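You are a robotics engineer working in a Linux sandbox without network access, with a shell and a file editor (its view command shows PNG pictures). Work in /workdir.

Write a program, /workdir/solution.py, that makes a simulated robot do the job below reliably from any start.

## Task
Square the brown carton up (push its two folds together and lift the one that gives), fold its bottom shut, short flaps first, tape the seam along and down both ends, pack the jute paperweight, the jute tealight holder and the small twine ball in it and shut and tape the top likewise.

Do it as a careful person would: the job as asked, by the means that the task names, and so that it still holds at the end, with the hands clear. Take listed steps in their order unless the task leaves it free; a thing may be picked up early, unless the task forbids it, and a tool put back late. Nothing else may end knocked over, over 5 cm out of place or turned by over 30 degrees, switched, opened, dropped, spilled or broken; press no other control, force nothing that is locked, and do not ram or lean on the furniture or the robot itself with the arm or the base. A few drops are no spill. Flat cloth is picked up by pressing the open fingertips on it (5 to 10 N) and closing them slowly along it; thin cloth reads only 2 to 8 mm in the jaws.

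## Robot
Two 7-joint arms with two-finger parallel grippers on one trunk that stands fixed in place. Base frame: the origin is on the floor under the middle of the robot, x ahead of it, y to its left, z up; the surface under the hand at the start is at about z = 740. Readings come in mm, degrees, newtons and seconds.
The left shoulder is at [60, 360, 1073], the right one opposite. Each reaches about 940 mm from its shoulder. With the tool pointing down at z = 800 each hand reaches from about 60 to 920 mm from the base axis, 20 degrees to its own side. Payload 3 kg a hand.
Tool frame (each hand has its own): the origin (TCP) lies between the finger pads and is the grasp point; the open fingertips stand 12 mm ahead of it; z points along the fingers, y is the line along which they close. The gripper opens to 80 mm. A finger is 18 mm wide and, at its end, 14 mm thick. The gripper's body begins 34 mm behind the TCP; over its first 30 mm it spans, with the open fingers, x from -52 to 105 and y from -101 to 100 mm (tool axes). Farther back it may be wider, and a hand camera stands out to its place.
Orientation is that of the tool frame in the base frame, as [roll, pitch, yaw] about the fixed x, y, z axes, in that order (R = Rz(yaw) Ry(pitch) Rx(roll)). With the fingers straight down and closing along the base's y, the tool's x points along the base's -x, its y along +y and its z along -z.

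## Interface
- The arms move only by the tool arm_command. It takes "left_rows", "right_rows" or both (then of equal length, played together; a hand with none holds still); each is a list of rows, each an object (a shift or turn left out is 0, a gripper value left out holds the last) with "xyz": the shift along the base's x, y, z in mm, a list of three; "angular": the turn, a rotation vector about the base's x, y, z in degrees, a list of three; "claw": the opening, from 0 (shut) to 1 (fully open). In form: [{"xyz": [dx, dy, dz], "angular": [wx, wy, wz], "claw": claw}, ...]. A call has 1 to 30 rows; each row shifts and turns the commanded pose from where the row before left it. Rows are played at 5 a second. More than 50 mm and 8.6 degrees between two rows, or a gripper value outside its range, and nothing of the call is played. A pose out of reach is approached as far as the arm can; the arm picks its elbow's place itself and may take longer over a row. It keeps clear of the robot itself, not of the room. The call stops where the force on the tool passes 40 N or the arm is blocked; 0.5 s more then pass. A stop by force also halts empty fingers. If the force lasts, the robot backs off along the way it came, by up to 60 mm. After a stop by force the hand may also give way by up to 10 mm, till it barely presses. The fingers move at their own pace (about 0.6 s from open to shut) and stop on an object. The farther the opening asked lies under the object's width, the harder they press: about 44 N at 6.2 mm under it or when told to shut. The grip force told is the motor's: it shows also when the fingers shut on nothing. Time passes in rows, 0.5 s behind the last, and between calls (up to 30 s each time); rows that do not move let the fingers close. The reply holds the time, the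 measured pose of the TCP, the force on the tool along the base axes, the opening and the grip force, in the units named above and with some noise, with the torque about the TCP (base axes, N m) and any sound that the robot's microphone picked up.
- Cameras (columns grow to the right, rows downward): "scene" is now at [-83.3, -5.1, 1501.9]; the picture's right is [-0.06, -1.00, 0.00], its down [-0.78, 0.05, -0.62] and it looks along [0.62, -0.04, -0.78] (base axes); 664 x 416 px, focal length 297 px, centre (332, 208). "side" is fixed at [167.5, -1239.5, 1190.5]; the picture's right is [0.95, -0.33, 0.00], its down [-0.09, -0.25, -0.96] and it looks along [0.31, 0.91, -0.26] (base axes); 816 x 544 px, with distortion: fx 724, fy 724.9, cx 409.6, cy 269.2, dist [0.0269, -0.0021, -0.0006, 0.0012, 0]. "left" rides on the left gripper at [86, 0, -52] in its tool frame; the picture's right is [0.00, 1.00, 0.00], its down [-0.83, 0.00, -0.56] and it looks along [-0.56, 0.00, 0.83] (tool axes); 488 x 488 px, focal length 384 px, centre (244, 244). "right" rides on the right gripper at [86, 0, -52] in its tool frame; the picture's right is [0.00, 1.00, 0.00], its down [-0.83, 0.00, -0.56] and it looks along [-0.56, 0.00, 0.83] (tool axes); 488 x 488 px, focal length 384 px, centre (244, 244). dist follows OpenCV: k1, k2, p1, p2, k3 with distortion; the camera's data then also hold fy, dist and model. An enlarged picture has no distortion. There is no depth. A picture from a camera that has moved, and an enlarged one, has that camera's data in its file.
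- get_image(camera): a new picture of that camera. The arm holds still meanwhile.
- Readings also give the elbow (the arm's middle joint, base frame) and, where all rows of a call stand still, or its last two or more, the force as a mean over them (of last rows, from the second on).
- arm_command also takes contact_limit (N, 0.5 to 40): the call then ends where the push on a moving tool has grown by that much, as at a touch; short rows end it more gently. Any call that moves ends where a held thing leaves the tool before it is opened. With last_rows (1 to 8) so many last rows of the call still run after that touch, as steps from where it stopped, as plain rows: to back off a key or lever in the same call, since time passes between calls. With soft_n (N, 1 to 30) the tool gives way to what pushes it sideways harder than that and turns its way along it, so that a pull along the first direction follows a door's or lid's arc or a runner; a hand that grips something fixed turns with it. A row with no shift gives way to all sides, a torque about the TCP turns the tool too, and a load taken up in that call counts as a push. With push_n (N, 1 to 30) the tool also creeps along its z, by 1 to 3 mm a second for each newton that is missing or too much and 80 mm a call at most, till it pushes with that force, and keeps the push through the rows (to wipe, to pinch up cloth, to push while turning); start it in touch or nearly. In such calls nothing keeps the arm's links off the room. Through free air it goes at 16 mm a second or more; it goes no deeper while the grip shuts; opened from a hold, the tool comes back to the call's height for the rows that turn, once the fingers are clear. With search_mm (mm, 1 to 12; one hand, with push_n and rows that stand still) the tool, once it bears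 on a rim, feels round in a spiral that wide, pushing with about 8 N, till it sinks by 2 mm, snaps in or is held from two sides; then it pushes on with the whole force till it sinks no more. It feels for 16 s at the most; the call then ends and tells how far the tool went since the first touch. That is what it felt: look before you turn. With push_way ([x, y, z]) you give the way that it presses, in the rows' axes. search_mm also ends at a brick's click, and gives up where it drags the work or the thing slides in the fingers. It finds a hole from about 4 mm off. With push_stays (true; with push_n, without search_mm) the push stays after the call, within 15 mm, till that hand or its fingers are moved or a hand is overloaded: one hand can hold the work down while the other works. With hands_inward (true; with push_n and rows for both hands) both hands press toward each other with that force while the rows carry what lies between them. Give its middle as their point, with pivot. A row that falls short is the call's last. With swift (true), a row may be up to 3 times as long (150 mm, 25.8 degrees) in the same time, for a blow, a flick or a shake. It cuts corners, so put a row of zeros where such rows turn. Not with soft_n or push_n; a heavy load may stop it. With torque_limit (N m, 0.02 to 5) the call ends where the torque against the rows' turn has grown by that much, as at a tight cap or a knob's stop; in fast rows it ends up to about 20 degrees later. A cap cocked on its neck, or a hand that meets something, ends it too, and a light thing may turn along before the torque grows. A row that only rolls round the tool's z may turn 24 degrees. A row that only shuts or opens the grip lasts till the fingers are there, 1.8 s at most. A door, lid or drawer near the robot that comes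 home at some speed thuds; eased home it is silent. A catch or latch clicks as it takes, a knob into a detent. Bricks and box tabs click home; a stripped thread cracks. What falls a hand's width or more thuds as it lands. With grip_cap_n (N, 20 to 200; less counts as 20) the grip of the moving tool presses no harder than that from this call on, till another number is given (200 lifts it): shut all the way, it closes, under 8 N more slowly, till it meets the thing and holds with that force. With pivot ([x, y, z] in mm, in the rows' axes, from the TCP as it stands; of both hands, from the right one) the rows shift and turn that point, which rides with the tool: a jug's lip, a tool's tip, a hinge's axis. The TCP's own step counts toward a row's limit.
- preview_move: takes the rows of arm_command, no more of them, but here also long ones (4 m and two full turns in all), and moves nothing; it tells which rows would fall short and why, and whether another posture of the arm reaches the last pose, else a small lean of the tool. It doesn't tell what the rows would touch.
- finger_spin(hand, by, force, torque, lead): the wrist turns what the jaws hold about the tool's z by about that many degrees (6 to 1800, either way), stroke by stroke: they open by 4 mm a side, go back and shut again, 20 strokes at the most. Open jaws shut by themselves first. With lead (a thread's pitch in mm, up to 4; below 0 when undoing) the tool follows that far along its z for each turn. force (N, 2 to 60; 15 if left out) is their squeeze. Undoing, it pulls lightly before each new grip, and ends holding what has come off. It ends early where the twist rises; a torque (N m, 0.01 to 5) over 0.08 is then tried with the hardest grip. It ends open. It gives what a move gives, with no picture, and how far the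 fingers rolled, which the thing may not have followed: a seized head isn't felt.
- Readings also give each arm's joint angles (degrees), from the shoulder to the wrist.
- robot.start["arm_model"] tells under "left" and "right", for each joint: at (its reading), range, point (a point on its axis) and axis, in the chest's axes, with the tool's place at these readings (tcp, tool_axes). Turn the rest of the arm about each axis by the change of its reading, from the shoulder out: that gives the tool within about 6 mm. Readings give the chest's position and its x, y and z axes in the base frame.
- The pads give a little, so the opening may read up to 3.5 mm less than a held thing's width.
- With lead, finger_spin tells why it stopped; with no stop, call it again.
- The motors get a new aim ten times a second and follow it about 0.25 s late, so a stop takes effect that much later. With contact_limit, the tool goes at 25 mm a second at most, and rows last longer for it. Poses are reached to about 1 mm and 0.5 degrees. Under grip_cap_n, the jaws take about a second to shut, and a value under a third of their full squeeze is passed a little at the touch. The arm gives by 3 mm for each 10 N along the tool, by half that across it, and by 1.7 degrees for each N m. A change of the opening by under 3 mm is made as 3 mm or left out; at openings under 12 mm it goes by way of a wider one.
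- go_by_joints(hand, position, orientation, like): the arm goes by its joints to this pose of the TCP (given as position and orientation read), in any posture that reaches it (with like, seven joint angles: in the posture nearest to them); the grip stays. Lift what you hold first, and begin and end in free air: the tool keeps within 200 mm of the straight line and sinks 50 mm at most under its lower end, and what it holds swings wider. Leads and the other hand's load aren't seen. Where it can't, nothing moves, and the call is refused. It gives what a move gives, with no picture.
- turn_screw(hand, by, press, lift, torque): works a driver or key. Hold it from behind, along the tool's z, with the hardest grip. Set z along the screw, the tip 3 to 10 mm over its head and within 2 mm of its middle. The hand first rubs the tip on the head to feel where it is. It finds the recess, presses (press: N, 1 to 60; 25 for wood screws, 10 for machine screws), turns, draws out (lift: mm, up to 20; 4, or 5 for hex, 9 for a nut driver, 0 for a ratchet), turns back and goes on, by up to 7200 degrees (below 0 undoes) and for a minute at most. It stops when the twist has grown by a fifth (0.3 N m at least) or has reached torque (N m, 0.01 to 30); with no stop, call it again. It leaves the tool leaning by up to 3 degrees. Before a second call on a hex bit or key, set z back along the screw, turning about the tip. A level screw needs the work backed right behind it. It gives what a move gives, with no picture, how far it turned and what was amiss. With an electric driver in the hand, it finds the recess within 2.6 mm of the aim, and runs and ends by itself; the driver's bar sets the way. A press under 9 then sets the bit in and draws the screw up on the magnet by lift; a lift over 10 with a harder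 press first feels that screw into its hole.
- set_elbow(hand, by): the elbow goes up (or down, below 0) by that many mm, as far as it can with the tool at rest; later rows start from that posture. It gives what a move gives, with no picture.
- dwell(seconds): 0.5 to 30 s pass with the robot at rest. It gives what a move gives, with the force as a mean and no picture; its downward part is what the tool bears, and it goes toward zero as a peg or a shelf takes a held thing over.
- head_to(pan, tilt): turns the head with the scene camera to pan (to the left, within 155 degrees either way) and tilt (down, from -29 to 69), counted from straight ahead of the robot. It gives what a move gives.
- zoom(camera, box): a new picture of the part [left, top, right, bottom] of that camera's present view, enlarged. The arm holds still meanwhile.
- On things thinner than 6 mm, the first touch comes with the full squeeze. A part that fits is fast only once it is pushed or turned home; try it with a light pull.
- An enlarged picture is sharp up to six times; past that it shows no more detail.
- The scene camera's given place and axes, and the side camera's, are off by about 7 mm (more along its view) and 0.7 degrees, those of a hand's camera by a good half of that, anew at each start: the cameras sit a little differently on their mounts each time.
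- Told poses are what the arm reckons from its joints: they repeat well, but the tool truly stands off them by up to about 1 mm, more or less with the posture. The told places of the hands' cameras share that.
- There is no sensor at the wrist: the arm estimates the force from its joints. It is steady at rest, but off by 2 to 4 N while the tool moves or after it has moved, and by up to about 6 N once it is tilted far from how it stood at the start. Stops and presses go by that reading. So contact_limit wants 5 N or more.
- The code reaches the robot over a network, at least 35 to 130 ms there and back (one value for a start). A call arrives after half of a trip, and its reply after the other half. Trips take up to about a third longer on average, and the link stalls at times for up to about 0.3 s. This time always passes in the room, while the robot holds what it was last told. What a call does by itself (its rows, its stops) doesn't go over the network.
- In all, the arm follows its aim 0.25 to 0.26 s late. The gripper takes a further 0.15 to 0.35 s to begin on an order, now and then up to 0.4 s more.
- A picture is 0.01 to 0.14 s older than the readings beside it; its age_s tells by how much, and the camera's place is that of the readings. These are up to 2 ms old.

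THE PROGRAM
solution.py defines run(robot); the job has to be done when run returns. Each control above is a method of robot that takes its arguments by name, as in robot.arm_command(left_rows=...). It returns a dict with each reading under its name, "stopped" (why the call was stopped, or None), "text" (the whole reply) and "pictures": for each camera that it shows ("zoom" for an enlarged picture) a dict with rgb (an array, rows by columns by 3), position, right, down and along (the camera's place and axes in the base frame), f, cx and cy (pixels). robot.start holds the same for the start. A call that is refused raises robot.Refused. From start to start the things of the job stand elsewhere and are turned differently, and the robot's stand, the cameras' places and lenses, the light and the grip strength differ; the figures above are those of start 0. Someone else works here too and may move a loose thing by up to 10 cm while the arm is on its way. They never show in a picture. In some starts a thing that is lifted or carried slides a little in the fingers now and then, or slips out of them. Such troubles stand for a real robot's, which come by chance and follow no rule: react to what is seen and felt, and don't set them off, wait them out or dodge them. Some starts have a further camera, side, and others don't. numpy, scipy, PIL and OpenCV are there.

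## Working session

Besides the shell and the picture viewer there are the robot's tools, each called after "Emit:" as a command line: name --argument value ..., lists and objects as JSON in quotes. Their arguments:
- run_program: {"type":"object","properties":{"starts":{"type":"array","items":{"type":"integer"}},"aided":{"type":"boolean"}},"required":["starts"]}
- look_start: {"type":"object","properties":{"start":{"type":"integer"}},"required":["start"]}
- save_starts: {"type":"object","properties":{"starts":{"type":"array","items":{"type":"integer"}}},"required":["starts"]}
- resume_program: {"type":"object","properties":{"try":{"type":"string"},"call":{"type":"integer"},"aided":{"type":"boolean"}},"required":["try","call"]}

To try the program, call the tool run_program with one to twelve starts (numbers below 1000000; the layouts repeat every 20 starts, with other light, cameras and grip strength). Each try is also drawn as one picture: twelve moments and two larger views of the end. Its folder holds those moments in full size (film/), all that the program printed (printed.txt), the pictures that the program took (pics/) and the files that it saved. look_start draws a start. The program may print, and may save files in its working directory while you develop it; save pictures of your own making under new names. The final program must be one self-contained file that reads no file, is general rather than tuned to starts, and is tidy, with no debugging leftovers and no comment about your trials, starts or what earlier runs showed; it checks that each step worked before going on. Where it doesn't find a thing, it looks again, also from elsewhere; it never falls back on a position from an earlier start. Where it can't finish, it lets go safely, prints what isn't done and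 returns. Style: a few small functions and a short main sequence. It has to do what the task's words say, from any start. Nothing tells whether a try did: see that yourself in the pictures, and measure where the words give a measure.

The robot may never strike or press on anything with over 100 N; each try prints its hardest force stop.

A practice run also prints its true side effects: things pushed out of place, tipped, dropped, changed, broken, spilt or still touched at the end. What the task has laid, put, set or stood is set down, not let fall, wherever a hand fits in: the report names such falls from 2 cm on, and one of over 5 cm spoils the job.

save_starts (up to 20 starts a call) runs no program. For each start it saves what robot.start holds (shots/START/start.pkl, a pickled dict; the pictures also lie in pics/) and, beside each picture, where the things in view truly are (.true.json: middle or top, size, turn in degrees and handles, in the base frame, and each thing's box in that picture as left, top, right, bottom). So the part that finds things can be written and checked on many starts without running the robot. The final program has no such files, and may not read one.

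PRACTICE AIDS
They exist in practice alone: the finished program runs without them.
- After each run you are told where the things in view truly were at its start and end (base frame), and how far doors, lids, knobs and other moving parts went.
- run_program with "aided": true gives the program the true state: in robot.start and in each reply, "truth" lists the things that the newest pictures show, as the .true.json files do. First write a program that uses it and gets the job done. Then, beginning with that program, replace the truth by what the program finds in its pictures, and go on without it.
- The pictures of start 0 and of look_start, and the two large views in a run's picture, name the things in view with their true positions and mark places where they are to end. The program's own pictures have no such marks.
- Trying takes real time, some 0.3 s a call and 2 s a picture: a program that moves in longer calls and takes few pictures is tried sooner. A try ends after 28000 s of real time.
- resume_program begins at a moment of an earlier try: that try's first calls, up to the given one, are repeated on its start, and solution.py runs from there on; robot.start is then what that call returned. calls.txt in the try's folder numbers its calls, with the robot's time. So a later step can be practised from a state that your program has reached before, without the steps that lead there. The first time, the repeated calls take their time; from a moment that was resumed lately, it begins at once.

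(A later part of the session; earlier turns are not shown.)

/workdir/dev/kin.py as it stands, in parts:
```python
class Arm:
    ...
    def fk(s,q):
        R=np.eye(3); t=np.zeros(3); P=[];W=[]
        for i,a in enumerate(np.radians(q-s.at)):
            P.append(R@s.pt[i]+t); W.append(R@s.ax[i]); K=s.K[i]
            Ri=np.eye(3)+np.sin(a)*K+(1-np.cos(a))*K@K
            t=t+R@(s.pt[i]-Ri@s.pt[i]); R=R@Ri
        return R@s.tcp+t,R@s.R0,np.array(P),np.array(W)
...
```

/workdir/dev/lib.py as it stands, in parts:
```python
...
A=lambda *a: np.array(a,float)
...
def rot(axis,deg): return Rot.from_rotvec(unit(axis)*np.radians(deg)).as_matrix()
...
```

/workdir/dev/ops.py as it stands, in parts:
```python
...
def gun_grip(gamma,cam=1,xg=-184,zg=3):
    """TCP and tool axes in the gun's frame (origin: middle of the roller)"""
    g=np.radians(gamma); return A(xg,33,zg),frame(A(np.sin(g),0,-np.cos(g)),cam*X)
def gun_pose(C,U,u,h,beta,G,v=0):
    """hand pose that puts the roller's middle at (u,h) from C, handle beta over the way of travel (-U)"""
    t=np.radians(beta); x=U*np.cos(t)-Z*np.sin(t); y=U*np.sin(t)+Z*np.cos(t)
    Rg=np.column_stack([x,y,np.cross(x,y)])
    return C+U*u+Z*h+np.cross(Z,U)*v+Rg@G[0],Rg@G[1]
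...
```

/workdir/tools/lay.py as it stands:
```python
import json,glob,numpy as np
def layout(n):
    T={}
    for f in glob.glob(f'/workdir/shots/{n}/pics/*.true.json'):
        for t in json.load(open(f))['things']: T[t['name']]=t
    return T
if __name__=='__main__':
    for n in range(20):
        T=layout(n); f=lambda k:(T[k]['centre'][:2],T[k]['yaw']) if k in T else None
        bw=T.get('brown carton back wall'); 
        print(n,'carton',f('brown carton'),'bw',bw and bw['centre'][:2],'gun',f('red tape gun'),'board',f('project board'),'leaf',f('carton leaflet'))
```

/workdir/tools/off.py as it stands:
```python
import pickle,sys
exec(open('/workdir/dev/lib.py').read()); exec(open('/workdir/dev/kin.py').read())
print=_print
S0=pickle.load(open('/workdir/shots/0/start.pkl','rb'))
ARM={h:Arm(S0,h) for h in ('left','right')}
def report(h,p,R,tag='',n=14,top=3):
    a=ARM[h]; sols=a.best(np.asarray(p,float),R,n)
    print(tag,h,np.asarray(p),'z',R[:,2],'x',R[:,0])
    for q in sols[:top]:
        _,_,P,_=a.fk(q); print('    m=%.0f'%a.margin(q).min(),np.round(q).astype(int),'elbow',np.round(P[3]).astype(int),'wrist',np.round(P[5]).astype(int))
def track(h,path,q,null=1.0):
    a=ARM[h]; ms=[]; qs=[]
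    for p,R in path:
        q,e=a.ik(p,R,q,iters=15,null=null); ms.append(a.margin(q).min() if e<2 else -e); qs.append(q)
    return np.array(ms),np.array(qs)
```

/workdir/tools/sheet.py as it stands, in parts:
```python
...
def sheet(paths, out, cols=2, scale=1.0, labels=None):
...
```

Emit:
run_program --starts '[1,2,3,4,5,6,7,8]' --aided true

```text
start 1: the program ran to its end; ended at 3 s after 1 calls; force stops 0; side effects: none; picture: runs/028_start1/film.png
truly, at the start (base frame, mm): jute paperweight middle [431.0, 269.0, 765.0], turned -32.0 degrees; brown carton inside top [375.0, -90.0, 828.0], turned -90.0 degrees; jute tealight holder middle [378.0, 184.0, 769.0], turned -32.0 degrees; small twine ball middle [483.0, 354.0, 770.0], turned -32.0 degrees; carton leaflet middle [715.0, -145.0, 873.0], turned -90.0 degrees; brown carton back top flap middle [514.0, -260.0, 752.0], turned to 0.0 degrees (shut 90.0, open 0.0); brown carton front top flap middle [514.0, -90.0, 742.0], turned to 0.0 degrees (shut 90.0, open 0.0); brown carton left top flap middle [510.0, -55.0, 749.0], turned to 0.0 degrees (shut 90.0, open 0.0); brown carton back wall middle [420.0, -260.0, 752.0], turned to 178.0 degrees (shut 90.0, open 0.0); project board middle [431.0, 269.0, 744.0], turned -32.0 degrees; brown carton left wall middle [420.0, -55.0, 749.0], turned to 2.0 degrees (shut 90.0, open 0.0); red tape gun middle [450.0, -479.0, 769.0], turned 0.0 degrees; brown carton back bottom flap middle [326.0, -260.0, 752.0], turned to 0.0 degrees (shut 90.0, open 0.0); brown carton front bottom flap middle [326.0, -90.0, 742.0], turned to 0.0 degrees (shut 90.0, open 0.0); brown carton left bottom flap middle [330.0, -55.0, 749.0], turned to 0.0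 degrees (shut 90.0, open 0.0)
truly, at the end (base frame, mm): jute paperweight middle [431.0, 269.0, 765.0], turned -32.0 degrees; brown carton inside top [375.0, -90.0, 828.0], turned -90.0 degrees; jute tealight holder middle [378.0, 184.0, 769.0], turned -32.0 degrees; small twine ball middle [483.0, 354.0, 770.0], turned -32.0 degrees; carton leaflet middle [715.0, -145.0, 873.0], turned -90.0 degrees; brown carton back top flap middle [514.0, -260.0, 752.0], turned to 0.0 degrees (shut 90.0, open 0.0); brown carton front top flap middle [514.0, -90.0, 742.0], turned to 0.0 degrees (shut 90.0, open 0.0); brown carton left top flap middle [510.0, -55.0, 749.0], turned to 0.0 degrees (shut 90.0, open 0.0); brown carton back wall middle [420.0, -260.0, 752.0], turned to 178.0 degrees (shut 90.0, open 0.0); project board middle [431.0, 269.0, 744.0], turned -32.0 degrees; brown carton left wall middle [420.0, -55.0, 749.0], turned to 2.0 degrees (shut 90.0, open 0.0); red tape gun middle [450.0, -479.0, 769.0], turned 0.0 degrees; brown carton back bottom flap middle [326.0, -260.0, 752.0], turned to 0.0 degrees (shut 90.0, open 0.0); brown carton front bottom flap middle [326.0, -90.0, 742.0], turned to 0.0 degrees (shut 90.0, open 0.0); brown carton left bottom flap middle [330.0, -55.0, 749.0], turned to 0.0 degrees (shut 90.0, open 0.0)
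truly, parts that move: brown carton back top flap turns from 90 (shut) to 0 (open) degrees: 0 at the start, 0 to 0 on the way, 0 at the end; brown carton front top flap turns from 90 (shut) to 0 (open) degrees: 0 at the start, 0 to 0 on the way, 0 at the end; brown carton left top flap turns from 90 (shut) to 0 (open) degrees: 0 at the start, 0 to 0 on the way, 0 at the end; brown carton back wall turns from 90 (shut) to 0 (open) degrees: 178 at the start, 178 to 178 on the way, 178 at the end; brown carton left wall turns from 90 (shut) to 0 (open) degrees: 2 at the start, 2 to 2 on the way, 2 at the end; brown carton back bottom flap turns from 90 (shut) to 0 (open) degrees: 0 at the start, 0 to 0 on the way, 0 at the end; brown carton front bottom flap turns from 90 (shut) to 0 (open) degrees: 0 at the start, 0 to 0 on the way, 0 at the end; brown carton left bottom flap turns from 90 (shut) to 0 (open) degrees: 0 at the start, 0 to 0 on the way, 0 at the end
GRIP 21.0 21.4

start 2: the program ran to its end; ended at 3 s after 1 calls; force stops 0; side effects: none; picture: runs/028_start2/film.png
truly, at the start (base frame, mm): jute paperweight middle [471.0, 290.0, 765.0], turned -45.0 degrees; brown carton inside top [366.0, -34.0, 828.0], turned -104.0 degrees; jute tealight holder middle [401.0, 219.0, 769.0], turned -45.0 degrees; small twine ball middle [542.0, 361.0, 770.0], turned -45.0 degrees; project board middle [471.0, 290.0, 744.0], turned -45.0 degrees; carton leaflet middle [683.0, -95.0, 873.0], turned -89.0 degrees; brown carton left top flap middle [505.0, -33.0, 749.0], turned to 0.0 degrees (shut 90.0, open 0.0); brown carton front top flap middle [500.0, -68.0, 742.0], turned to 0.0 degrees (shut 90.0, open 0.0); brown carton left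 wall middle [418.0, -11.0, 749.0], turned to 2.0 degrees (shut 90.0, open 0.0); brown carton back top flap middle [459.0, -232.0, 752.0], turned to 0.0 degrees (shut 90.0, open 0.0); brown carton left bottom flap middle [331.0, 11.0, 749.0], turned to 0.0 degrees (shut 90.0, open 0.0); brown carton back wall middle [368.0, -210.0, 752.0], turned to 178.0 degrees (shut 90.0, open 0.0); brown carton front bottom flap middle [318.0, -22.0, 742.0], turned to 0.0 degrees (shut 90.0, open 0.0); brown carton right top flap middle [447.0, -265.0, 745.0], turned to -0.0 degrees (shut 90.0, open 0.0); brown carton right wall middle [360.0, -244.0, 745.0], turned to 2.0 degrees (shut 90.0, open 0.0); brown carton back bottom flap middle [277.0, -187.0, 752.0], turned to 0.0 degrees (shut 90.0, open 0.0)
truly, at the end (base frame, mm): jute paperweight middle [471.0, 290.0, 765.0], turned -45.0 degrees; brown carton inside top [366.0, -34.0, 828.0], turned -104.0 degrees; jute tealight holder middle [401.0, 219.0, 769.0], turned -45.0 degrees; small twine ball middle [542.0, 361.0, 770.0], turned -45.0 degrees; project board middle [471.0, 290.0, 744.0], turned -45.0 degrees; carton leaflet middle [683.0, -95.0, 873.0], turned -89.0 degrees; brown carton left top flap middle [505.0, -33.0, 749.0], turned to 0.0 degrees (shut 90.0, open 0.0); brown carton front top flap middle [500.0, -68.0, 742.0], turned to 0.0 degrees (shut 90.0, open 0.0); brown carton left wall middle [418.0, -11.0, 749.0], turned to 2.0 degrees (shut 90.0, open 0.0); brown carton back top flap middle [459.0, -232.0, 752.0], turned to 0.0 degrees (shut 90.0, open 0.0); brown carton left bottom flap middle [331.0, 11.0, 749.0], turned to 0.0 degrees (shut 90.0, open 0.0); brown carton back wall middle [368.0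, -210.0, 752.0], turned to 178.0 degrees (shut 90.0, open 0.0); brown carton front bottom flap middle [318.0, -22.0, 742.0], turned to 0.0 degrees (shut 90.0, open 0.0); brown carton right top flap middle [447.0, -265.0, 745.0], turned to -0.0 degrees (shut 90.0, open 0.0); brown carton right wall middle [360.0, -244.0, 745.0], turned to 2.0 degrees (shut 90.0, open 0.0); brown carton back bottom flap middle [277.0, -187.0, 752.0], turned to 0.0 degrees (shut 90.0, open 0.0)
truly, parts that move: brown carton left top flap turns from 90 (shut) to 0 (open) degrees: 0 at the start, 0 to 0 on the way, 0 at the end; brown carton front top flap turns from 90 (shut) to 0 (open) degrees: 0 at the start, 0 to 0 on the way, 0 at the end; brown carton left wall turns from 90 (shut) to 0 (open) degrees: 2 at the start, 2 to 2 on the way, 2 at the end; brown carton back top flap turns from 90 (shut) to 0 (open) degrees: 0 at the start, 0 to 0 on the way, 0 at the end; brown carton left bottom flap turns from 90 (shut) to 0 (open) degrees: 0 at the start, 0 to 0 on the way, 0 at the end; brown carton back wall turns from 90 (shut) to 0 (open) degrees: 178 at the start, 178 to 178 on the way, 178 at the end; brown carton front bottom flap turns from 90 (shut) to 0 (open) degrees: 0 at the start, 0 to 0 on the way, 0 at the end; brown carton right top flap turns from 90 (shut) to 0 (open) degrees: -0 at the start, -0 to -0 on the way, -0 at the end
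GRIP 33.6 33.9

start 3: the program ran to its end; ended at 2 s after 1 calls; force stops 0; side effects: none; picture: runs/028_start3/film.png
truly, at the start (base frame, mm): brown carton middle [470.0, -240.0, 742.0], turned -90.0 degrees; jute paperweight middle [505.0, 95.0, 765.0], turned -153.0 degrees; brown carton inside top [425.0, -240.0, 828.0], turned -90.0 degrees; jute tealight holder middle [459.0, 184.0, 769.0], turned -153.0 degrees; small twine ball middle [551.0, 6.0, 770.0], turned -153.0 degrees; brown carton back wall middle [470.0, -410.0, 752.0], turned to 178.0 degrees (shut 90.0, open 0.0); brown carton back bottom flap middle [376.0, -410.0, 752.0], turned to 0.0 degrees (shut 90.0, open 0.0); brown carton right wall middle [470.0, -445.0, 745.0], turned to 2.0 degrees (shut 90.0, open 0.0); brown carton right bottom flap middle [380.0, -445.0, 745.0], turned to -0.0 degrees (shut 90.0, open 0.0); brown carton back top flap middle [564.0, -410.0, 752.0], turned to 0.0 degrees (shut 90.0, open 0.0); project board middle [505.0, 95.0, 744.0], turned -153.0 degrees; brown carton front bottom flap middle [376.0, -240.0, 742.0], turned to 0.0 degrees (shut 90.0, open 0.0); brown carton right top flap middle [560.0, -445.0, 745.0], turned to -0.0 degrees (shut 90.0, open 0.0); brown carton left wall middle [470.0, -205.0, 749.0], turned to 2.0 degrees (shut 90.0, open 0.0); brown carton left bottom flap middle [380.0, -205.0, 749.0], turned to 0.0 degrees (shut 90.0, open 0.0); brown carton front top flap middle [564.0, -240.0, 742.0], turned to 0.0 degrees (shut 90.0, open 0.0)
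truly, at the end (base frame, mm): brown carton middle [470.0, -240.0, 742.0], turned -90.0 degrees; jute paperweight middle [505.0, 95.0, 765.0], turned -153.0 degrees; brown carton inside top [425.0, -240.0, 828.0], turned -90.0 degrees; jute tealight holder middle [459.0, 184.0, 769.0], turned -153.0 degrees; small twine ball middle [551.0, 6.0, 770.0], turned -153.0 degrees; brown carton back wall middle [470.0, -410.0, 752.0], turned to 178.0 degrees (shut 90.0, open 0.0); brown carton back bottom flap middle [376.0, -410.0, 752.0], turned to 0.0 degrees (shut 90.0, open 0.0); brown carton right wall middle [470.0, -445.0, 745.0], turned to 2.0 degrees (shut 90.0, open 0.0); brown carton right bottom flap middle [380.0, -445.0, 745.0], turned to -0.0 degrees (shut 90.0, open 0.0); brown carton back top flap middle [564.0, -410.0, 752.0], turned to 0.0 degrees (shut 90.0, open 0.0); project board middle [505.0, 95.0, 744.0], turned -153.0 degrees; brown carton front bottom flap middle [376.0, -240.0, 742.0], turned to 0.0 degrees (shut 90.0, open 0.0); brown carton right top flap middle [560.0, -445.0, 745.0], turned to -0.0 degrees (shut 90.0, open 0.0); brown carton left wall middle [470.0, -205.0, 749.0], turned to 2.0 degrees (shut 90.0, open 0.0); brown carton left bottom flap middle [380.0, -205.0, 749.0], turned to 0.0 degrees (shut 90.0, open 0.0); brown carton front top flap middle [564.0, -240.0, 742.0], turned to 0.0 degrees (shut 90.0, open 0.0)
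truly, parts that move: brown carton back wall turns from 90 (shut) to 0 (open) degrees: 178 at the start, 178 to 178 on the way, 178 at the end; brown carton back bottom flap turns from 90 (shut) to 0 (open) degrees: 0 at the start, 0 to 0 on the way, 0 at the end; brown carton right wall turns from 90 (shut) to 0 (open) degrees: 2 at the start, 2 to 2 on the way, 2 at the end; brown carton right bottom flap turns from 90 (shut) to 0 (open) degrees: -0 at the start, -0 to -0 on the way, -0 at the end; brown carton back top flap turns from 90 (shut) to 0 (open) degrees: 0 at the start, 0 to 0 on the way, 0 at the end; brown carton front bottom flap turns from 90 (shut) to 0 (open) degrees: 0 at the start, 0 to 0 on the way, 0 at the end; brown carton right top flap turns from 90 (shut) to 0 (open) degrees: -0 at the start, -0 to -0 on the way, -0 at the end; brown carton left wall turns from 90 (shut) to 0 (open) degrees: 2 at the start, 2 to 2 on the way, 2 at the end
GRIP 16.7 16.7

start 4: the program ran to its end; ended at 3 s after 1 calls; force stops 0; side effects: none; picture: runs/028_start4/film.png
truly, at the start (base frame, mm): brown carton middle [570.0, -190.0, 742.0], turned -90.0 degrees; jute paperweight middle [720.0, 152.0, 765.0], turned 34.0 degrees; brown carton inside top [525.0, -190.0, 828.0], turned -90.0 degrees; jute tealight holder middle [776.0, 69.0, 769.0], turned 34.0 degrees; small twine ball middle [664.0, 235.0, 770.0], turned 34.0 degrees; brown carton back bottom flap middle [476.0, -360.0, 752.0], turned to 0.0 degrees (shut 90.0, open 0.0); brown carton back wall middle [570.0, -360.0, 752.0], turned to 178.0 degrees (shut 90.0, open 0.0); brown carton front bottom flap middle [476.0, -190.0, 742.0], turned to 0.0 degrees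 (shut 90.0, open 0.0); project board middle [720.0, 152.0, 744.0], turned 34.0 degrees; brown carton left bottom flap middle [480.0, -155.0, 749.0], turned to 0.0 degrees (shut 90.0, open 0.0); brown carton left wall middle [570.0, -155.0, 749.0], turned to 2.0 degrees (shut 90.0, open 0.0); brown carton back top flap middle [664.0, -360.0, 752.0], turned to 0.0 degrees (shut 90.0, open 0.0); brown carton front top flap middle [664.0, -190.0, 742.0], turned to 0.0 degrees (shut 90.0, open 0.0); brown carton left top flap middle [660.0, -155.0, 749.0], turned to 0.0 degrees (shut 90.0, open 0.0); red tape gun middle [600.0, -579.0, 769.0], turned 0.0 degrees; carton leaflet middle [865.0, -245.0, 873.0], turned -90.0 degrees
truly, at the end (base frame, mm): brown carton middle [570.0, -190.0, 742.0], turned -90.0 degrees; jute paperweight middle [720.0, 152.0, 765.0], turned 34.0 degrees; brown carton inside top [525.0, -190.0, 828.0], turned -90.0 degrees; jute tealight holder middle [776.0, 69.0, 769.0], turned 34.0 degrees; small twine ball middle [664.0, 235.0, 770.0], turned 34.0 degrees; brown carton back bottom flap middle [476.0, -360.0, 752.0], turned to 0.0 degrees (shut 90.0, open 0.0); brown carton back wall middle [570.0, -360.0, 752.0], turned to 178.0 degrees (shut 90.0, open 0.0); brown carton front bottom flap middle [476.0, -190.0, 742.0], turned to 0.0 degrees (shut 90.0, open 0.0); project board middle [720.0, 152.0, 744.0], turned 34.0 degrees; brown carton left bottom flap middle [480.0, -155.0, 749.0], turned to 0.0 degrees (shut 90.0, open 0.0); brown carton left wall middle [570.0, -155.0, 749.0], turned to 2.0 degrees (shut 90.0, open 0.0); brown carton back top flap middle [664.0, -360.0, 752.0], turned to 0.0 degrees (shut 90.0, open 0.0);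 brown carton front top flap middle [664.0, -190.0, 742.0], turned to 0.0 degrees (shut 90.0, open 0.0); brown carton left top flap middle [660.0, -155.0, 749.0], turned to 0.0 degrees (shut 90.0, open 0.0); red tape gun middle [600.0, -579.0, 769.0], turned 0.0 degrees; carton leaflet middle [865.0, -245.0, 873.0], turned -90.0 degrees
truly, parts that move: brown carton back bottom flap turns from 90 (shut) to 0 (open) degrees: 0 at the start, 0 to 0 on the way, 0 at the end; brown carton back wall turns from 90 (shut) to 0 (open) degrees: 178 at the start, 178 to 178 on the way, 178 at the end; brown carton front bottom flap turns from 90 (shut) to 0 (open) degrees: 0 at the start, 0 to 0 on the way, 0 at the end; brown carton left bottom flap turns from 90 (shut) to 0 (open) degrees: 0 at the start, 0 to 0 on the way, 0 at the end; brown carton left wall turns from 90 (shut) to 0 (open) degrees: 2 at the start, 2 to 2 on the way, 2 at the end; brown carton back top flap turns from 90 (shut) to 0 (open) degrees: 0 at the start, 0 to 0 on the way, 0 at the end; brown carton front top flap turns from 90 (shut) to 0 (open) degrees: 0 at the start, 0 to 0 on the way, 0 at the end; brown carton left top flap turns from 90 (shut) to 0 (open) degrees: 0 at the start, 0 to 0 on the way, 0 at the end
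GRIP 28.8 27.4

start 5: the program ran to its end; ended at 2 s after 1 calls; force stops 0; side effects: none; picture: runs/028_start5/film.png
truly, at the start (base frame, mm): brown carton middle [637.0, -209.0, 742.0], turned -89.0 degrees; jute paperweight middle [703.0, 113.0, 765.0], turned -158.0 degrees; brown carton inside top [592.0, -210.0, 828.0], turned -89.0 degrees; jute tealight holder middle [666.0, 206.0, 769.0], turned -158.0 degrees; small twine ball middle [741.0, 21.0, 770.0], turned -158.0 degrees; project board middle [703.0, 113.0, 744.0], turned -158.0 degrees; brown carton back bottom flap middle [546.0, -381.0, 752.0], turned to 0.0 degrees (shut 90.0, open 0.0); brown carton back wall middle [640.0, -379.0, 752.0], turned to 178.0 degrees (shut 90.0, open 0.0); brown carton front bottom flap middle [543.0, -211.0, 742.0], turned to 0.0 degrees (shut 90.0, open 0.0); brown carton left bottom flap middle [546.0, -176.0, 749.0], turned to 0.0 degrees (shut 90.0, open 0.0); brown carton right bottom flap middle [550.0, -416.0, 745.0], turned to -0.0 degrees (shut 90.0, open 0.0); brown carton left wall middle [636.0, -174.0, 749.0], turned to 2.0 degrees (shut 90.0, open 0.0); brown carton back top flap middle [733.0, -377.0, 752.0], turned to 0.0 degrees (shut 90.0, open 0.0); brown carton front top flap middle [730.0, -208.0, 742.0], turned to 0.0 degrees (shut 90.0, open 0.0); brown carton left top flap middle [726.0, -173.0, 749.0], turned to 0.0 degrees (shut 90.0, open 0.0)
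truly, at the end (base frame, mm): brown carton middle [637.0, -209.0, 742.0], turned -89.0 degrees; jute paperweight middle [703.0, 113.0, 765.0], turned -158.0 degrees; brown carton inside top [592.0, -210.0, 828.0], turned -89.0 degrees; jute tealight holder middle [666.0, 206.0, 769.0], turned -158.0 degrees; small twine ball middle [741.0, 21.0, 770.0], turned -158.0 degrees; project board middle [703.0, 113.0, 744.0], turned -158.0 degrees; brown carton back bottom flap middle [546.0, -381.0, 752.0], turned to 0.0 degrees (shut 90.0, open 0.0); brown carton back wall middle [640.0, -379.0, 752.0], turned to 178.0 degrees (shut 90.0, open 0.0); brown carton front bottom flap middle [543.0, -211.0, 742.0], turned to 0.0 degrees (shut 90.0, open 0.0); brown carton left bottom flap middle [546.0, -176.0, 749.0], turned to 0.0 degrees (shut 90.0, open 0.0); brown carton right bottom flap middle [550.0, -416.0, 745.0], turned to -0.0 degrees (shut 90.0, open 0.0); brown carton left wall middle [636.0, -174.0, 749.0], turned to 2.0 degrees (shut 90.0, open 0.0); brown carton back top flap middle [733.0, -377.0, 752.0], turned to 0.0 degrees (shut 90.0, open 0.0); brown carton front top flap middle [730.0, -208.0, 742.0], turned to 0.0 degrees (shut 90.0, open 0.0); brown carton left top flap middle [726.0, -173.0, 749.0], turned to 0.0 degrees (shut 90.0, open 0.0)
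truly, parts that move: brown carton back bottom flap turns from 90 (shut) to 0 (open) degrees: 0 at the start, 0 to 0 on the way, 0 at the end; brown carton back wall turns from 90 (shut) to 0 (open) degrees: 178 at the start, 178 to 178 on the way, 178 at the end; brown carton front bottom flap turns from 90 (shut) to 0 (open) degrees: 0 at the start, 0 to 0 on the way, 0 at the end; brown carton left bottom flap turns from 90 (shut) to 0 (open) degrees: 0 at the start, 0 to 0 on the way, 0 at the end; brown carton right bottom flap turns from 90 (shut) to 0 (open) degrees: -0 at the start, -0 to -0 on the way, -0 at the end; brown carton left wall turns from 90 (shut) to 0 (open) degrees: 2 at the start, 2 to 2 on the way, 2 at the end; brown carton back top flap turns from 90 (shut) to 0 (open) degrees: 0 at the start, 0 to 0 on the way, 0 at the end; brown carton front top flap turns from 90 (shut) to 0 (open) degrees: 0 at the start, 0 to 0 on the way, 0 at the end
GRIP 16.0 16.3

start 6: the program ran to its end; ended at 2 s after 1 calls; force stops 0; side effects: none; picture: runs/028_start6/film.png
truly, at the start (base frame, mm): jute paperweight middle [419.0, 121.0, 765.0], turned -8.0 degrees; brown carton inside top [364.0, -214.0, 828.0], turned -67.0 degrees; jute tealight holder middle [405.0, 22.0, 769.0], turned -8.0 degrees; small twine ball middle [433.0, 220.0, 770.0], turned -8.0 degrees; project board middle [419.0, 121.0, 744.0], turned -8.0 degrees; brown carton back wall middle [473.0, -352.0, 752.0], turned to 178.0 degrees (shut 90.0, open 0.0); brown carton back top flap middle [559.0, -314.0, 752.0], turned to 0.0 degrees (shut 90.0, open 0.0); brown carton right wall middle [487.0, -384.0, 745.0], turned to 2.0 degrees (shut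 90.0, open 0.0); brown carton right top flap middle [569.0, -348.0, 745.0], turned to -0.0 degrees (shut 90.0, open 0.0); brown carton front top flap middle [491.0, -159.0, 742.0], turned to 0.0 degrees (shut 90.0, open 0.0); brown carton left wall middle [391.0, -164.0, 749.0], turned to 2.0 degrees (shut 90.0, open 0.0); brown carton back bottom flap middle [386.0, -389.0, 752.0], turned to 0.0 degrees (shut 90.0, open 0.0); brown carton left top flap middle [474.0, -128.0, 749.0], turned to 0.0 degrees (shut 90.0, open 0.0); brown carton right bottom flap middle [404.0, -420.0, 745.0], turned to -0.0 degrees (shut 90.0, open 0.0); brown carton front bottom flap middle [319.0, -233.0, 742.0], turned to 0.0 degrees (shut 90.0, open 0.0); brown carton left bottom flap middle [308.0, -199.0, 749.0], turned to 0.0 degrees (shut 90.0, open 0.0)
truly, at the end (base frame, mm): jute paperweight middle [419.0, 121.0, 765.0], turned -8.0 degrees; brown carton inside top [364.0, -214.0, 828.0], turned -67.0 degrees; jute tealight holder middle [405.0, 22.0, 769.0], turned -8.0 degrees; small twine ball middle [433.0, 220.0, 770.0], turned -8.0 degrees; project board middle [419.0, 121.0, 744.0], turned -8.0 degrees; brown carton back wall middle [473.0, -352.0, 752.0], turned to 178.0 degrees (shut 90.0, open 0.0); brown carton back top flap middle [559.0, -314.0, 752.0], turned to 0.0 degrees (shut 90.0, open 0.0); brown carton right wall middle [487.0, -384.0, 745.0], turned to 2.0 degrees (shut 90.0, open 0.0); brown carton right top flap middle [569.0, -348.0, 745.0], turned to -0.0 degrees (shut 90.0, open 0.0); brown carton front top flap middle [491.0, -159.0, 742.0], turned to 0.0 degrees (shut 90.0, open 0.0); brown carton left wall middle [391.0, -164.0, 749.0], turned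 to 2.0 degrees (shut 90.0, open 0.0); brown carton back bottom flap middle [386.0, -389.0, 752.0], turned to 0.0 degrees (shut 90.0, open 0.0); brown carton left top flap middle [474.0, -128.0, 749.0], turned to 0.0 degrees (shut 90.0, open 0.0); brown carton right bottom flap middle [404.0, -420.0, 745.0], turned to -0.0 degrees (shut 90.0, open 0.0); brown carton front bottom flap middle [319.0, -233.0, 742.0], turned to 0.0 degrees (shut 90.0, open 0.0); brown carton left bottom flap middle [308.0, -199.0, 749.0], turned to 0.0 degrees (shut 90.0, open 0.0)
truly, parts that move: brown carton back wall turns from 90 (shut) to 0 (open) degrees: 178 at the start, 178 to 178 on the way, 178 at the end; brown carton back top flap turns from 90 (shut) to 0 (open) degrees: 0 at the start, 0 to 0 on the way, 0 at the end; brown carton right wall turns from 90 (shut) to 0 (open) degrees: 2 at the start, 2 to 2 on the way, 2 at the end; brown carton right top flap turns from 90 (shut) to 0 (open) degrees: -0 at the start, -0 to -0 on the way, -0 at the end; brown carton front top flap turns from 90 (shut) to 0 (open) degrees: 0 at the start, 0 to 0 on the way, 0 at the end; brown carton left wall turns from 90 (shut) to 0 (open) degrees: 2 at the start, 2 to 2 on the way, 2 at the end; brown carton back bottom flap turns from 90 (shut) to 0 (open) degrees: 0 at the start, 0 to 0 on the way, 0 at the end; brown carton left top flap turns from 90 (shut) to 0 (open) degrees: 0 at the start, 0 to 0 on the way, 0 at the end
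GRIP 23.3 19.1

start 7: the program ran to its end; ended at 2 s after 1 calls; force stops 0; side effects: none; picture: runs/028_start7/film.png
truly, at the start (base frame, mm): brown carton middle [470.0, -140.0, 742.0], turned -90.0 degrees; jute paperweight middle [566.0, 148.0, 765.0], turned 98.0 degrees; brown carton inside top [425.0, -140.0, 828.0], turned -90.0 degrees; jute tealight holder middle [665.0, 162.0, 769.0], turned 98.0 degrees; small twine ball middle [467.0, 134.0, 770.0], turned 98.0 degrees; brown carton left wall middle [470.0, -105.0, 749.0], turned to 2.0 degrees (shut 90.0, open 0.0); brown carton front top flap middle [564.0, -140.0, 742.0], turned to 0.0 degrees (shut 90.0, open 0.0); brown carton left top flap middle [560.0, -105.0, 749.0], turned to 0.0 degrees (shut 90.0, open 0.0); brown carton back wall middle [470.0, -310.0, 752.0], turned to 178.0 degrees (shut 90.0, open 0.0); brown carton back top flap middle [564.0, -310.0, 752.0], turned to 0.0 degrees (shut 90.0, open 0.0); brown carton front bottom flap middle [376.0, -140.0, 742.0], turned to 0.0 degrees (shut 90.0, open 0.0); brown carton left bottom flap middle [380.0, -105.0, 749.0], turned to 0.0 degrees (shut 90.0, open 0.0); brown carton back bottom flap middle [376.0, -310.0, 752.0], turned to 0.0 degrees (shut 90.0, open 0.0); project board middle [566.0, 148.0, 744.0], turned 98.0 degrees; carton leaflet middle [765.0, -195.0, 873.0], turned -90.0 degrees; red tape gun middle [500.0, -530.0, 769.0], turned 0.0 degrees
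truly, at the end (base frame, mm): brown carton middle [470.0, -140.0, 742.0], turned -90.0 degrees; jute paperweight middle [566.0, 148.0, 765.0], turned 98.0 degrees; brown carton inside top [425.0, -140.0, 828.0], turned -90.0 degrees; jute tealight holder middle [665.0, 162.0, 769.0], turned 98.0 degrees; small twine ball middle [467.0, 134.0, 770.0], turned 98.0 degrees; brown carton left wall middle [470.0, -105.0, 749.0], turned to 2.0 degrees (shut 90.0, open 0.0); brown carton front top flap middle [564.0, -140.0, 742.0], turned to 0.0 degrees (shut 90.0, open 0.0); brown carton left top flap middle [560.0, -105.0, 749.0], turned to 0.0 degrees (shut 90.0, open 0.0); brown carton back wall middle [470.0, -310.0, 752.0], turned to 178.0 degrees (shut 90.0, open 0.0); brown carton back top flap middle [564.0, -310.0, 752.0], turned to 0.0 degrees (shut 90.0, open 0.0); brown carton front bottom flap middle [376.0, -140.0, 742.0], turned to 0.0 degrees (shut 90.0, open 0.0); brown carton left bottom flap middle [380.0, -105.0, 749.0], turned to 0.0 degrees (shut 90.0, open 0.0); brown carton back bottom flap middle [376.0, -310.0, 752.0], turned to 0.0 degrees (shut 90.0, open 0.0); project board middle [566.0, 148.0, 744.0], turned 98.0 degrees; carton leaflet middle [765.0, -195.0, 873.0], turned -90.0 degrees; red tape gun middle [500.0, -530.0, 769.0], turned 0.0 degrees
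truly, parts that move: brown carton left wall turns from 90 (shut) to 0 (open) degrees: 2 at the start, 2 to 2 on the way, 2 at the end; brown carton front top flap turns from 90 (shut) to 0 (open) degrees: 0 at the start, 0 to 0 on the way, 0 at the end; brown carton left top flap turns from 90 (shut) to 0 (open) degrees: 0 at the start, 0 to 0 on the way, 0 at the end; brown carton back wall turns from 90 (shut) to 0 (open) degrees: 178 at the start, 178 to 178 on the way, 178 at the end; brown carton back top flap turns from 90 (shut) to 0 (open) degrees: 0 at the start, 0 to 0 on the way, 0 at the end; brown carton front bottom flap turns from 90 (shut) to 0 (open) degrees: 0 at the start, 0 to 0 on the way, 0 at the end; brown carton left bottom flap turns from 90 (shut) to 0 (open) degrees: 0 at the start, 0 to 0 on the way, 0 at the end; brown carton back bottom flap turns from 90 (shut) to 0 (open) degrees: 0 at the start, 0 to 0 on the way, 0 at the end
GRIP 27.1 26.9

start 8: the program ran to its end; ended at 2 s after 1 calls; force stops 0; side effects: none; picture: runs/028_start8/film.png
truly, at the start (base frame, mm): brown carton middle [660.0, -217.0, 742.0], turned -61.0 degrees; jute paperweight middle [751.0, 112.0, 765.0], turned 35.0 degrees; brown carton inside top [621.0, -238.0, 828.0], turned -61.0 degrees; jute tealight holder middle [809.0, 31.0, 769.0], turned 35.0 degrees; small twine ball middle [693.0, 194.0, 770.0], turned 35.0 degrees; brown carton left bottom flap middle [564.0, -229.0, 749.0], turned to 0.0 degrees (shut 90.0, open 0.0); brown carton front bottom flap middle [578.0, -262.0, 742.0], turned to 0.0 degrees (shut 90.0, open 0.0); brown carton left wall middle [643.0, -186.0, 749.0], turned to 2.0 degrees (shut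 90.0, open 0.0); brown carton back bottom flap middle [660.0, -411.0, 752.0], turned to 0.0 degrees (shut 90.0, open 0.0); project board middle [751.0, 112.0, 744.0], turned 35.0 degrees; brown carton right bottom flap middle [680.0, -440.0, 745.0], turned to -0.0 degrees (shut 90.0, open 0.0); brown carton back wall middle [742.0, -366.0, 752.0], turned to 178.0 degrees (shut 90.0, open 0.0); brown carton left top flap middle [722.0, -143.0, 749.0], turned to 0.0 degrees (shut 90.0, open 0.0); brown carton front top flap middle [743.0, -171.0, 742.0], turned to 0.0 degrees (shut 90.0, open 0.0); brown carton right wall middle [759.0, -397.0, 745.0], turned to 2.0 degrees (shut 90.0, open 0.0); brown carton back top flap middle [824.0, -320.0, 752.0], turned to 0.0 degrees (shut 90.0, open 0.0)
truly, at the end (base frame, mm): brown carton middle [660.0, -217.0, 742.0], turned -61.0 degrees; jute paperweight middle [751.0, 112.0, 765.0], turned 35.0 degrees; brown carton inside top [621.0, -238.0, 828.0], turned -61.0 degrees; jute tealight holder middle [809.0, 31.0, 769.0], turned 35.0 degrees; small twine ball middle [693.0, 194.0, 770.0], turned 35.0 degrees; brown carton left bottom flap middle [564.0, -229.0, 749.0], turned to 0.0 degrees (shut 90.0, open 0.0); brown carton front bottom flap middle [578.0, -262.0, 742.0], turned to 0.0 degrees (shut 90.0, open 0.0); brown carton left wall middle [643.0, -186.0, 749.0], turned to 2.0 degrees (shut 90.0, open 0.0); brown carton back bottom flap middle [660.0, -411.0, 752.0], turned to 0.0 degrees (shut 90.0, open 0.0); project board middle [751.0, 112.0, 744.0], turned 35.0 degrees; brown carton right bottom flap middle [680.0, -440.0, 745.0], turned to -0.0 degrees (shut 90.0, open 0.0); brown carton back wall middle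 [742.0, -366.0, 752.0], turned to 178.0 degrees (shut 90.0, open 0.0); brown carton left top flap middle [722.0, -143.0, 749.0], turned to 0.0 degrees (shut 90.0, open 0.0); brown carton front top flap middle [743.0, -171.0, 742.0], turned to 0.0 degrees (shut 90.0, open 0.0); brown carton right wall middle [759.0, -397.0, 745.0], turned to 2.0 degrees (shut 90.0, open 0.0); brown carton back top flap middle [824.0, -320.0, 752.0], turned to 0.0 degrees (shut 90.0, open 0.0)
truly, parts that move: brown carton left bottom flap turns from 90 (shut) to 0 (open) degrees: 0 at the start, 0 to 0 on the way, 0 at the end; brown carton front bottom flap turns from 90 (shut) to 0 (open) degrees: 0 at the start, 0 to 0 on the way, 0 at the end; brown carton left wall turns from 90 (shut) to 0 (open) degrees: 2 at the start, 2 to 2 on the way, 2 at the end; brown carton back bottom flap turns from 90 (shut) to 0 (open) degrees: 0 at the start, 0 to 0 on the way, 0 at the end; brown carton right bottom flap turns from 90 (shut) to 0 (open) degrees: -0 at the start, -0 to -0 on the way, -0 at the end; brown carton back wall turns from 90 (shut) to 0 (open) degrees: 178 at the start, 178 to 178 on the way, 178 at the end; brown carton left top flap turns from 90 (shut) to 0 (open) degrees: 0 at the start, 0 to 0 on the way, 0 at the end; brown carton front top flap turns from 90 (shut) to 0 (open) degrees: 0 at the start, 0 to 0 on the way, 0 at the end
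GRIP 26.6 26.6
```

```bash
cd /workdir; for d in $(ls -d runs/* | tail -8); do grep GRIP $d/printed.txt; done; python3 tools/lay.py | tr -d '[](),' | sed 's/\.0//g'; ls runs | tail -22 | tr '\n' ' '
```

```text
GRIP 21.0 21.4
GRIP 33.6 33.9
GRIP 16.7 16.7
GRIP 28.8 27.4
GRIP 16.0 16.3
GRIP 23.3 19.1
GRIP 27.1 26.9
GRIP 26.6 26.6
0 carton 547 -151 -83 bw 568 -319 gun None board 496 182 20 leaf None
1 carton None bw 420 -260 gun 450 -479 0 board 431 269 -32 leaf 715 -145 -90
2 carton None bw 368 -210 gun None board 471 290 -45 leaf 683 -95 -89
3 carton 470 -240 -90 bw 470 -410 gun None board 505 95 -153 leaf None
4 carton 570 -190 -90 bw 570 -360 gun 600 -579 0 board 720 152 34 leaf 865 -245 -90
5 carton 637 -209 -89 bw 640 -379 gun None board 703 113 -158 leaf None
6 carton None bw 473 -352 gun None board 419 121 -8 leaf None
7 carton 470 -140 -90 bw 470 -310 gun 500 -530 0 board 566 148 98 leaf 765 -195 -90
8 carton 660 -217 -61 bw 742 -366 gun None board 751 112 35 leaf None
9 carton 547 -174 -72 bw 600 -335 gun None board 628 199 -84 leaf None
10 carton 678 -224 -71 bw 732 -385 gun 702 -570 -10 board 644 161 -171 leaf None
11 carton 467 -126 -107 bw 415 -288 gun None board 470 232 -141 leaf 787 -114 -100
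12 carton None bw 420 -310 gun None board 551 145 -92 leaf 715 -195 -90
13 carton None bw 537 -351 gun None board 645 162 138 leaf None
14 carton 520 -90 -90 bw 520 -260 gun 550 -479 0 board 578 245 76 leaf 815 -145 -90
15 carton None bw 420 -310 gun 450 -529 0 board 489 153 97 leaf 715 -195 -90
16 carton None bw 442 -320 gun None board 619 150 123 leaf None
17 carton 484 -201 -85 bw 497 -370 gun None board 631 126 -72 leaf None
18 carton 503 -152 -88 bw 508 -321 gun None board 526 142 110 leaf None
19 carton 561 -79 -95 bw 548 -248 gun None board 667 205 102 leaf 822 -151 -101
014_start0 015_start0 016_start0 017_start0 018_start0 019_start0 020_start0 021_start0 022_start0 023_start0 024_start0 025_start0 026_start0 027_start0 028_start1 028_start2 028_start3 028_start4 028_start5 028_start6 028_start7 028_start8 
```

```bash
cd /workdir; nproc
cat > /tmp/s.py <<'E'
import os; os.environ['OMP_NUM_THREADS']='1'
exec(open('/workdir/tools/off.py').read()); exec(open('/workdir/dev/ops.py').read())
from multiprocessing import Pool
KEY=[(136,-50,90),(136,0,90),(120,12,85),(60,12,75),(0,12,65),(-60,12,55),(-120,12,47),(-136,0,45),(-136,-45,45),(-150,-45,60)]
def job(a):
    az,x,y,ga,cam=a
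    U=-rot(Z,az)@X; G=gun_grip(ga,cam,-190); out=[]
    for z in (927,845):
        path=[gun_pose(A(x,y,z),U,*k,G) for k in KEY]
        best=-99
        for q in ARM['right'].best(*path[4],n=7)[:3]:
            m1,q1=track('right',path[4:],q); m2,q2=track('right',path[4::-1],q)
            # keep elbow above table and wrist off the chest
            ok=all(ARM['right'].fk(k)[2][3][2]>900 for k in list(q1)+list(q2))
            m=min(m1.min(),m2.min())
            if ok: best=max(best,m)
        out.append(best)
    return min(out)
if __name__=='__main__':
    xs=(400,450,500,550,620)
    with Pool() as P:
        for ga,cam in ((0,1),(0,-1),(35,1)):
            print('gamma',ga,'cam',cam,'rows az, cols x',xs,'y=-100 | y=-200')
            for az in (90,120,150,180,210,240,270):
                r=P.map(job,[(az,x,y,ga,cam) for y in (-100,-200) for x in xs])
                print(az,' '.join('%4.0f'%max(v,-9) for v in r[:5]),'|',' '.join('%4.0f'%max(v,-9) for v in r[5:]),flush=True)
E
time python3 /tmp/s.py
```

```text
2
gamma 0 cam 1 rows az, cols x (400, 450, 500, 550, 620) y=-100 | y=-200
90   -9   -9   -9   -9   -9 |   -9   -9   -9   -9   -9
120   -9   -9   -9   -9   -9 |   -9   -9   -9   -9   -9
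150   -9   -9   -9   -9   -9 |   -9   -9   -9   -9   -9
180   -9   -9   -9   -9    1 |   -9   -9   -9   -9    9
210   -9    5   13    7   -9 |    6   13   20   16   -9
240    8    9   27   -9   -9 |   20   16   28   -9   -9
270   33   30   -9   -9   -9 |   27   23   16   -9   -9
gamma 0 cam -1 rows az, cols x (400, 450, 500, 550, 620) y=-100 | y=-200
90   -9   -2    6    3    0 |   -9   -9   -9   -9   -9
120   -9   -9   -9   -9   -9 |   -9   -9   -9   -9   -9
150   -9   -9   -9   -9    4 |   -9   -9   -9   -9    6
180   -9   -9   -9   -9   11 |   -9   -9   -9   -9   11
210    2   10   18   26   -9 |   10   17   24   32   -9
240   34   43   30   -9   -9 |   40   45   39   -9   -9
270   37   32   -9   -9   -9 |   32   28   20   -9   -9
gamma 35 cam 1 rows az, cols x (400, 450, 500, 550, 620) y=-100 | y=-200
90   -9    4    6    0   -9 |   -9    5    5    9   -9
120   -9   19   15    4   21 |   -9   -9   -9    1   -9
150   -9   -9   -9   10    5 |   -9   -9    1    1   -2
180   -9   -9   -9   -9    6 |   -9   -9   -9   -9   -9
210   -9   -9   -9    6   -9 |   -9   -9    3    8   -9
240   13   21    1   -9   -9 |   24   23   12    6   -9
270   -9   20   30   -9   -9 |   14   14   26   25   -9
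real	0m34.127s
user	0m57.881s
sys	0m0.120s
```

```bash
cd /workdir
cat > /tmp/w.py <<'E'
import pickle,numpy as np,cv2,sys
sys.path.insert(0,'/workdir/tools'); from sheet import sheet
ims=[];labs=[]
for n in range(20):
    S=pickle.load(open(f'/workdir/shots/{n}/start.pkl','rb')); c=S['pictures']['scene']
    s=3.5; xs=np.arange(1100,100,-s); ys=np.arange(500,-850,-s)
    P=np.stack(list(np.meshgrid(xs,ys,indexing='ij'))+[np.full((len(xs),len(ys)),740.)],-1)-np.array(c['position'])
    z=P@np.array(c['along']); u=c['cx']+c['f']*(P@np.array(c['right']))/z; v=c['cy']+c['f']*(P@np.array(c['down']))/z
    im=cv2.remap(c['rgb'][...,::-1].copy(),u.astype('f4'),v.astype('f4'),1)
    for x in (200,300,400,500,600): 
        r=int((1100-x)/s); im[r,::4]=(255,255,0); cv2.putText(im,str(x),(0,r),0,.3,(255,255,0),1)
    for y in (0,-400): im[::4,int((500-y)/s)]=(255,255,0)
    ims.append(im); labs.append(str(n))
sheet(ims,'/workdir/view/a.png',5,1,labs)
E
python3 /tmp/w.py
```

```text
(no output)
```

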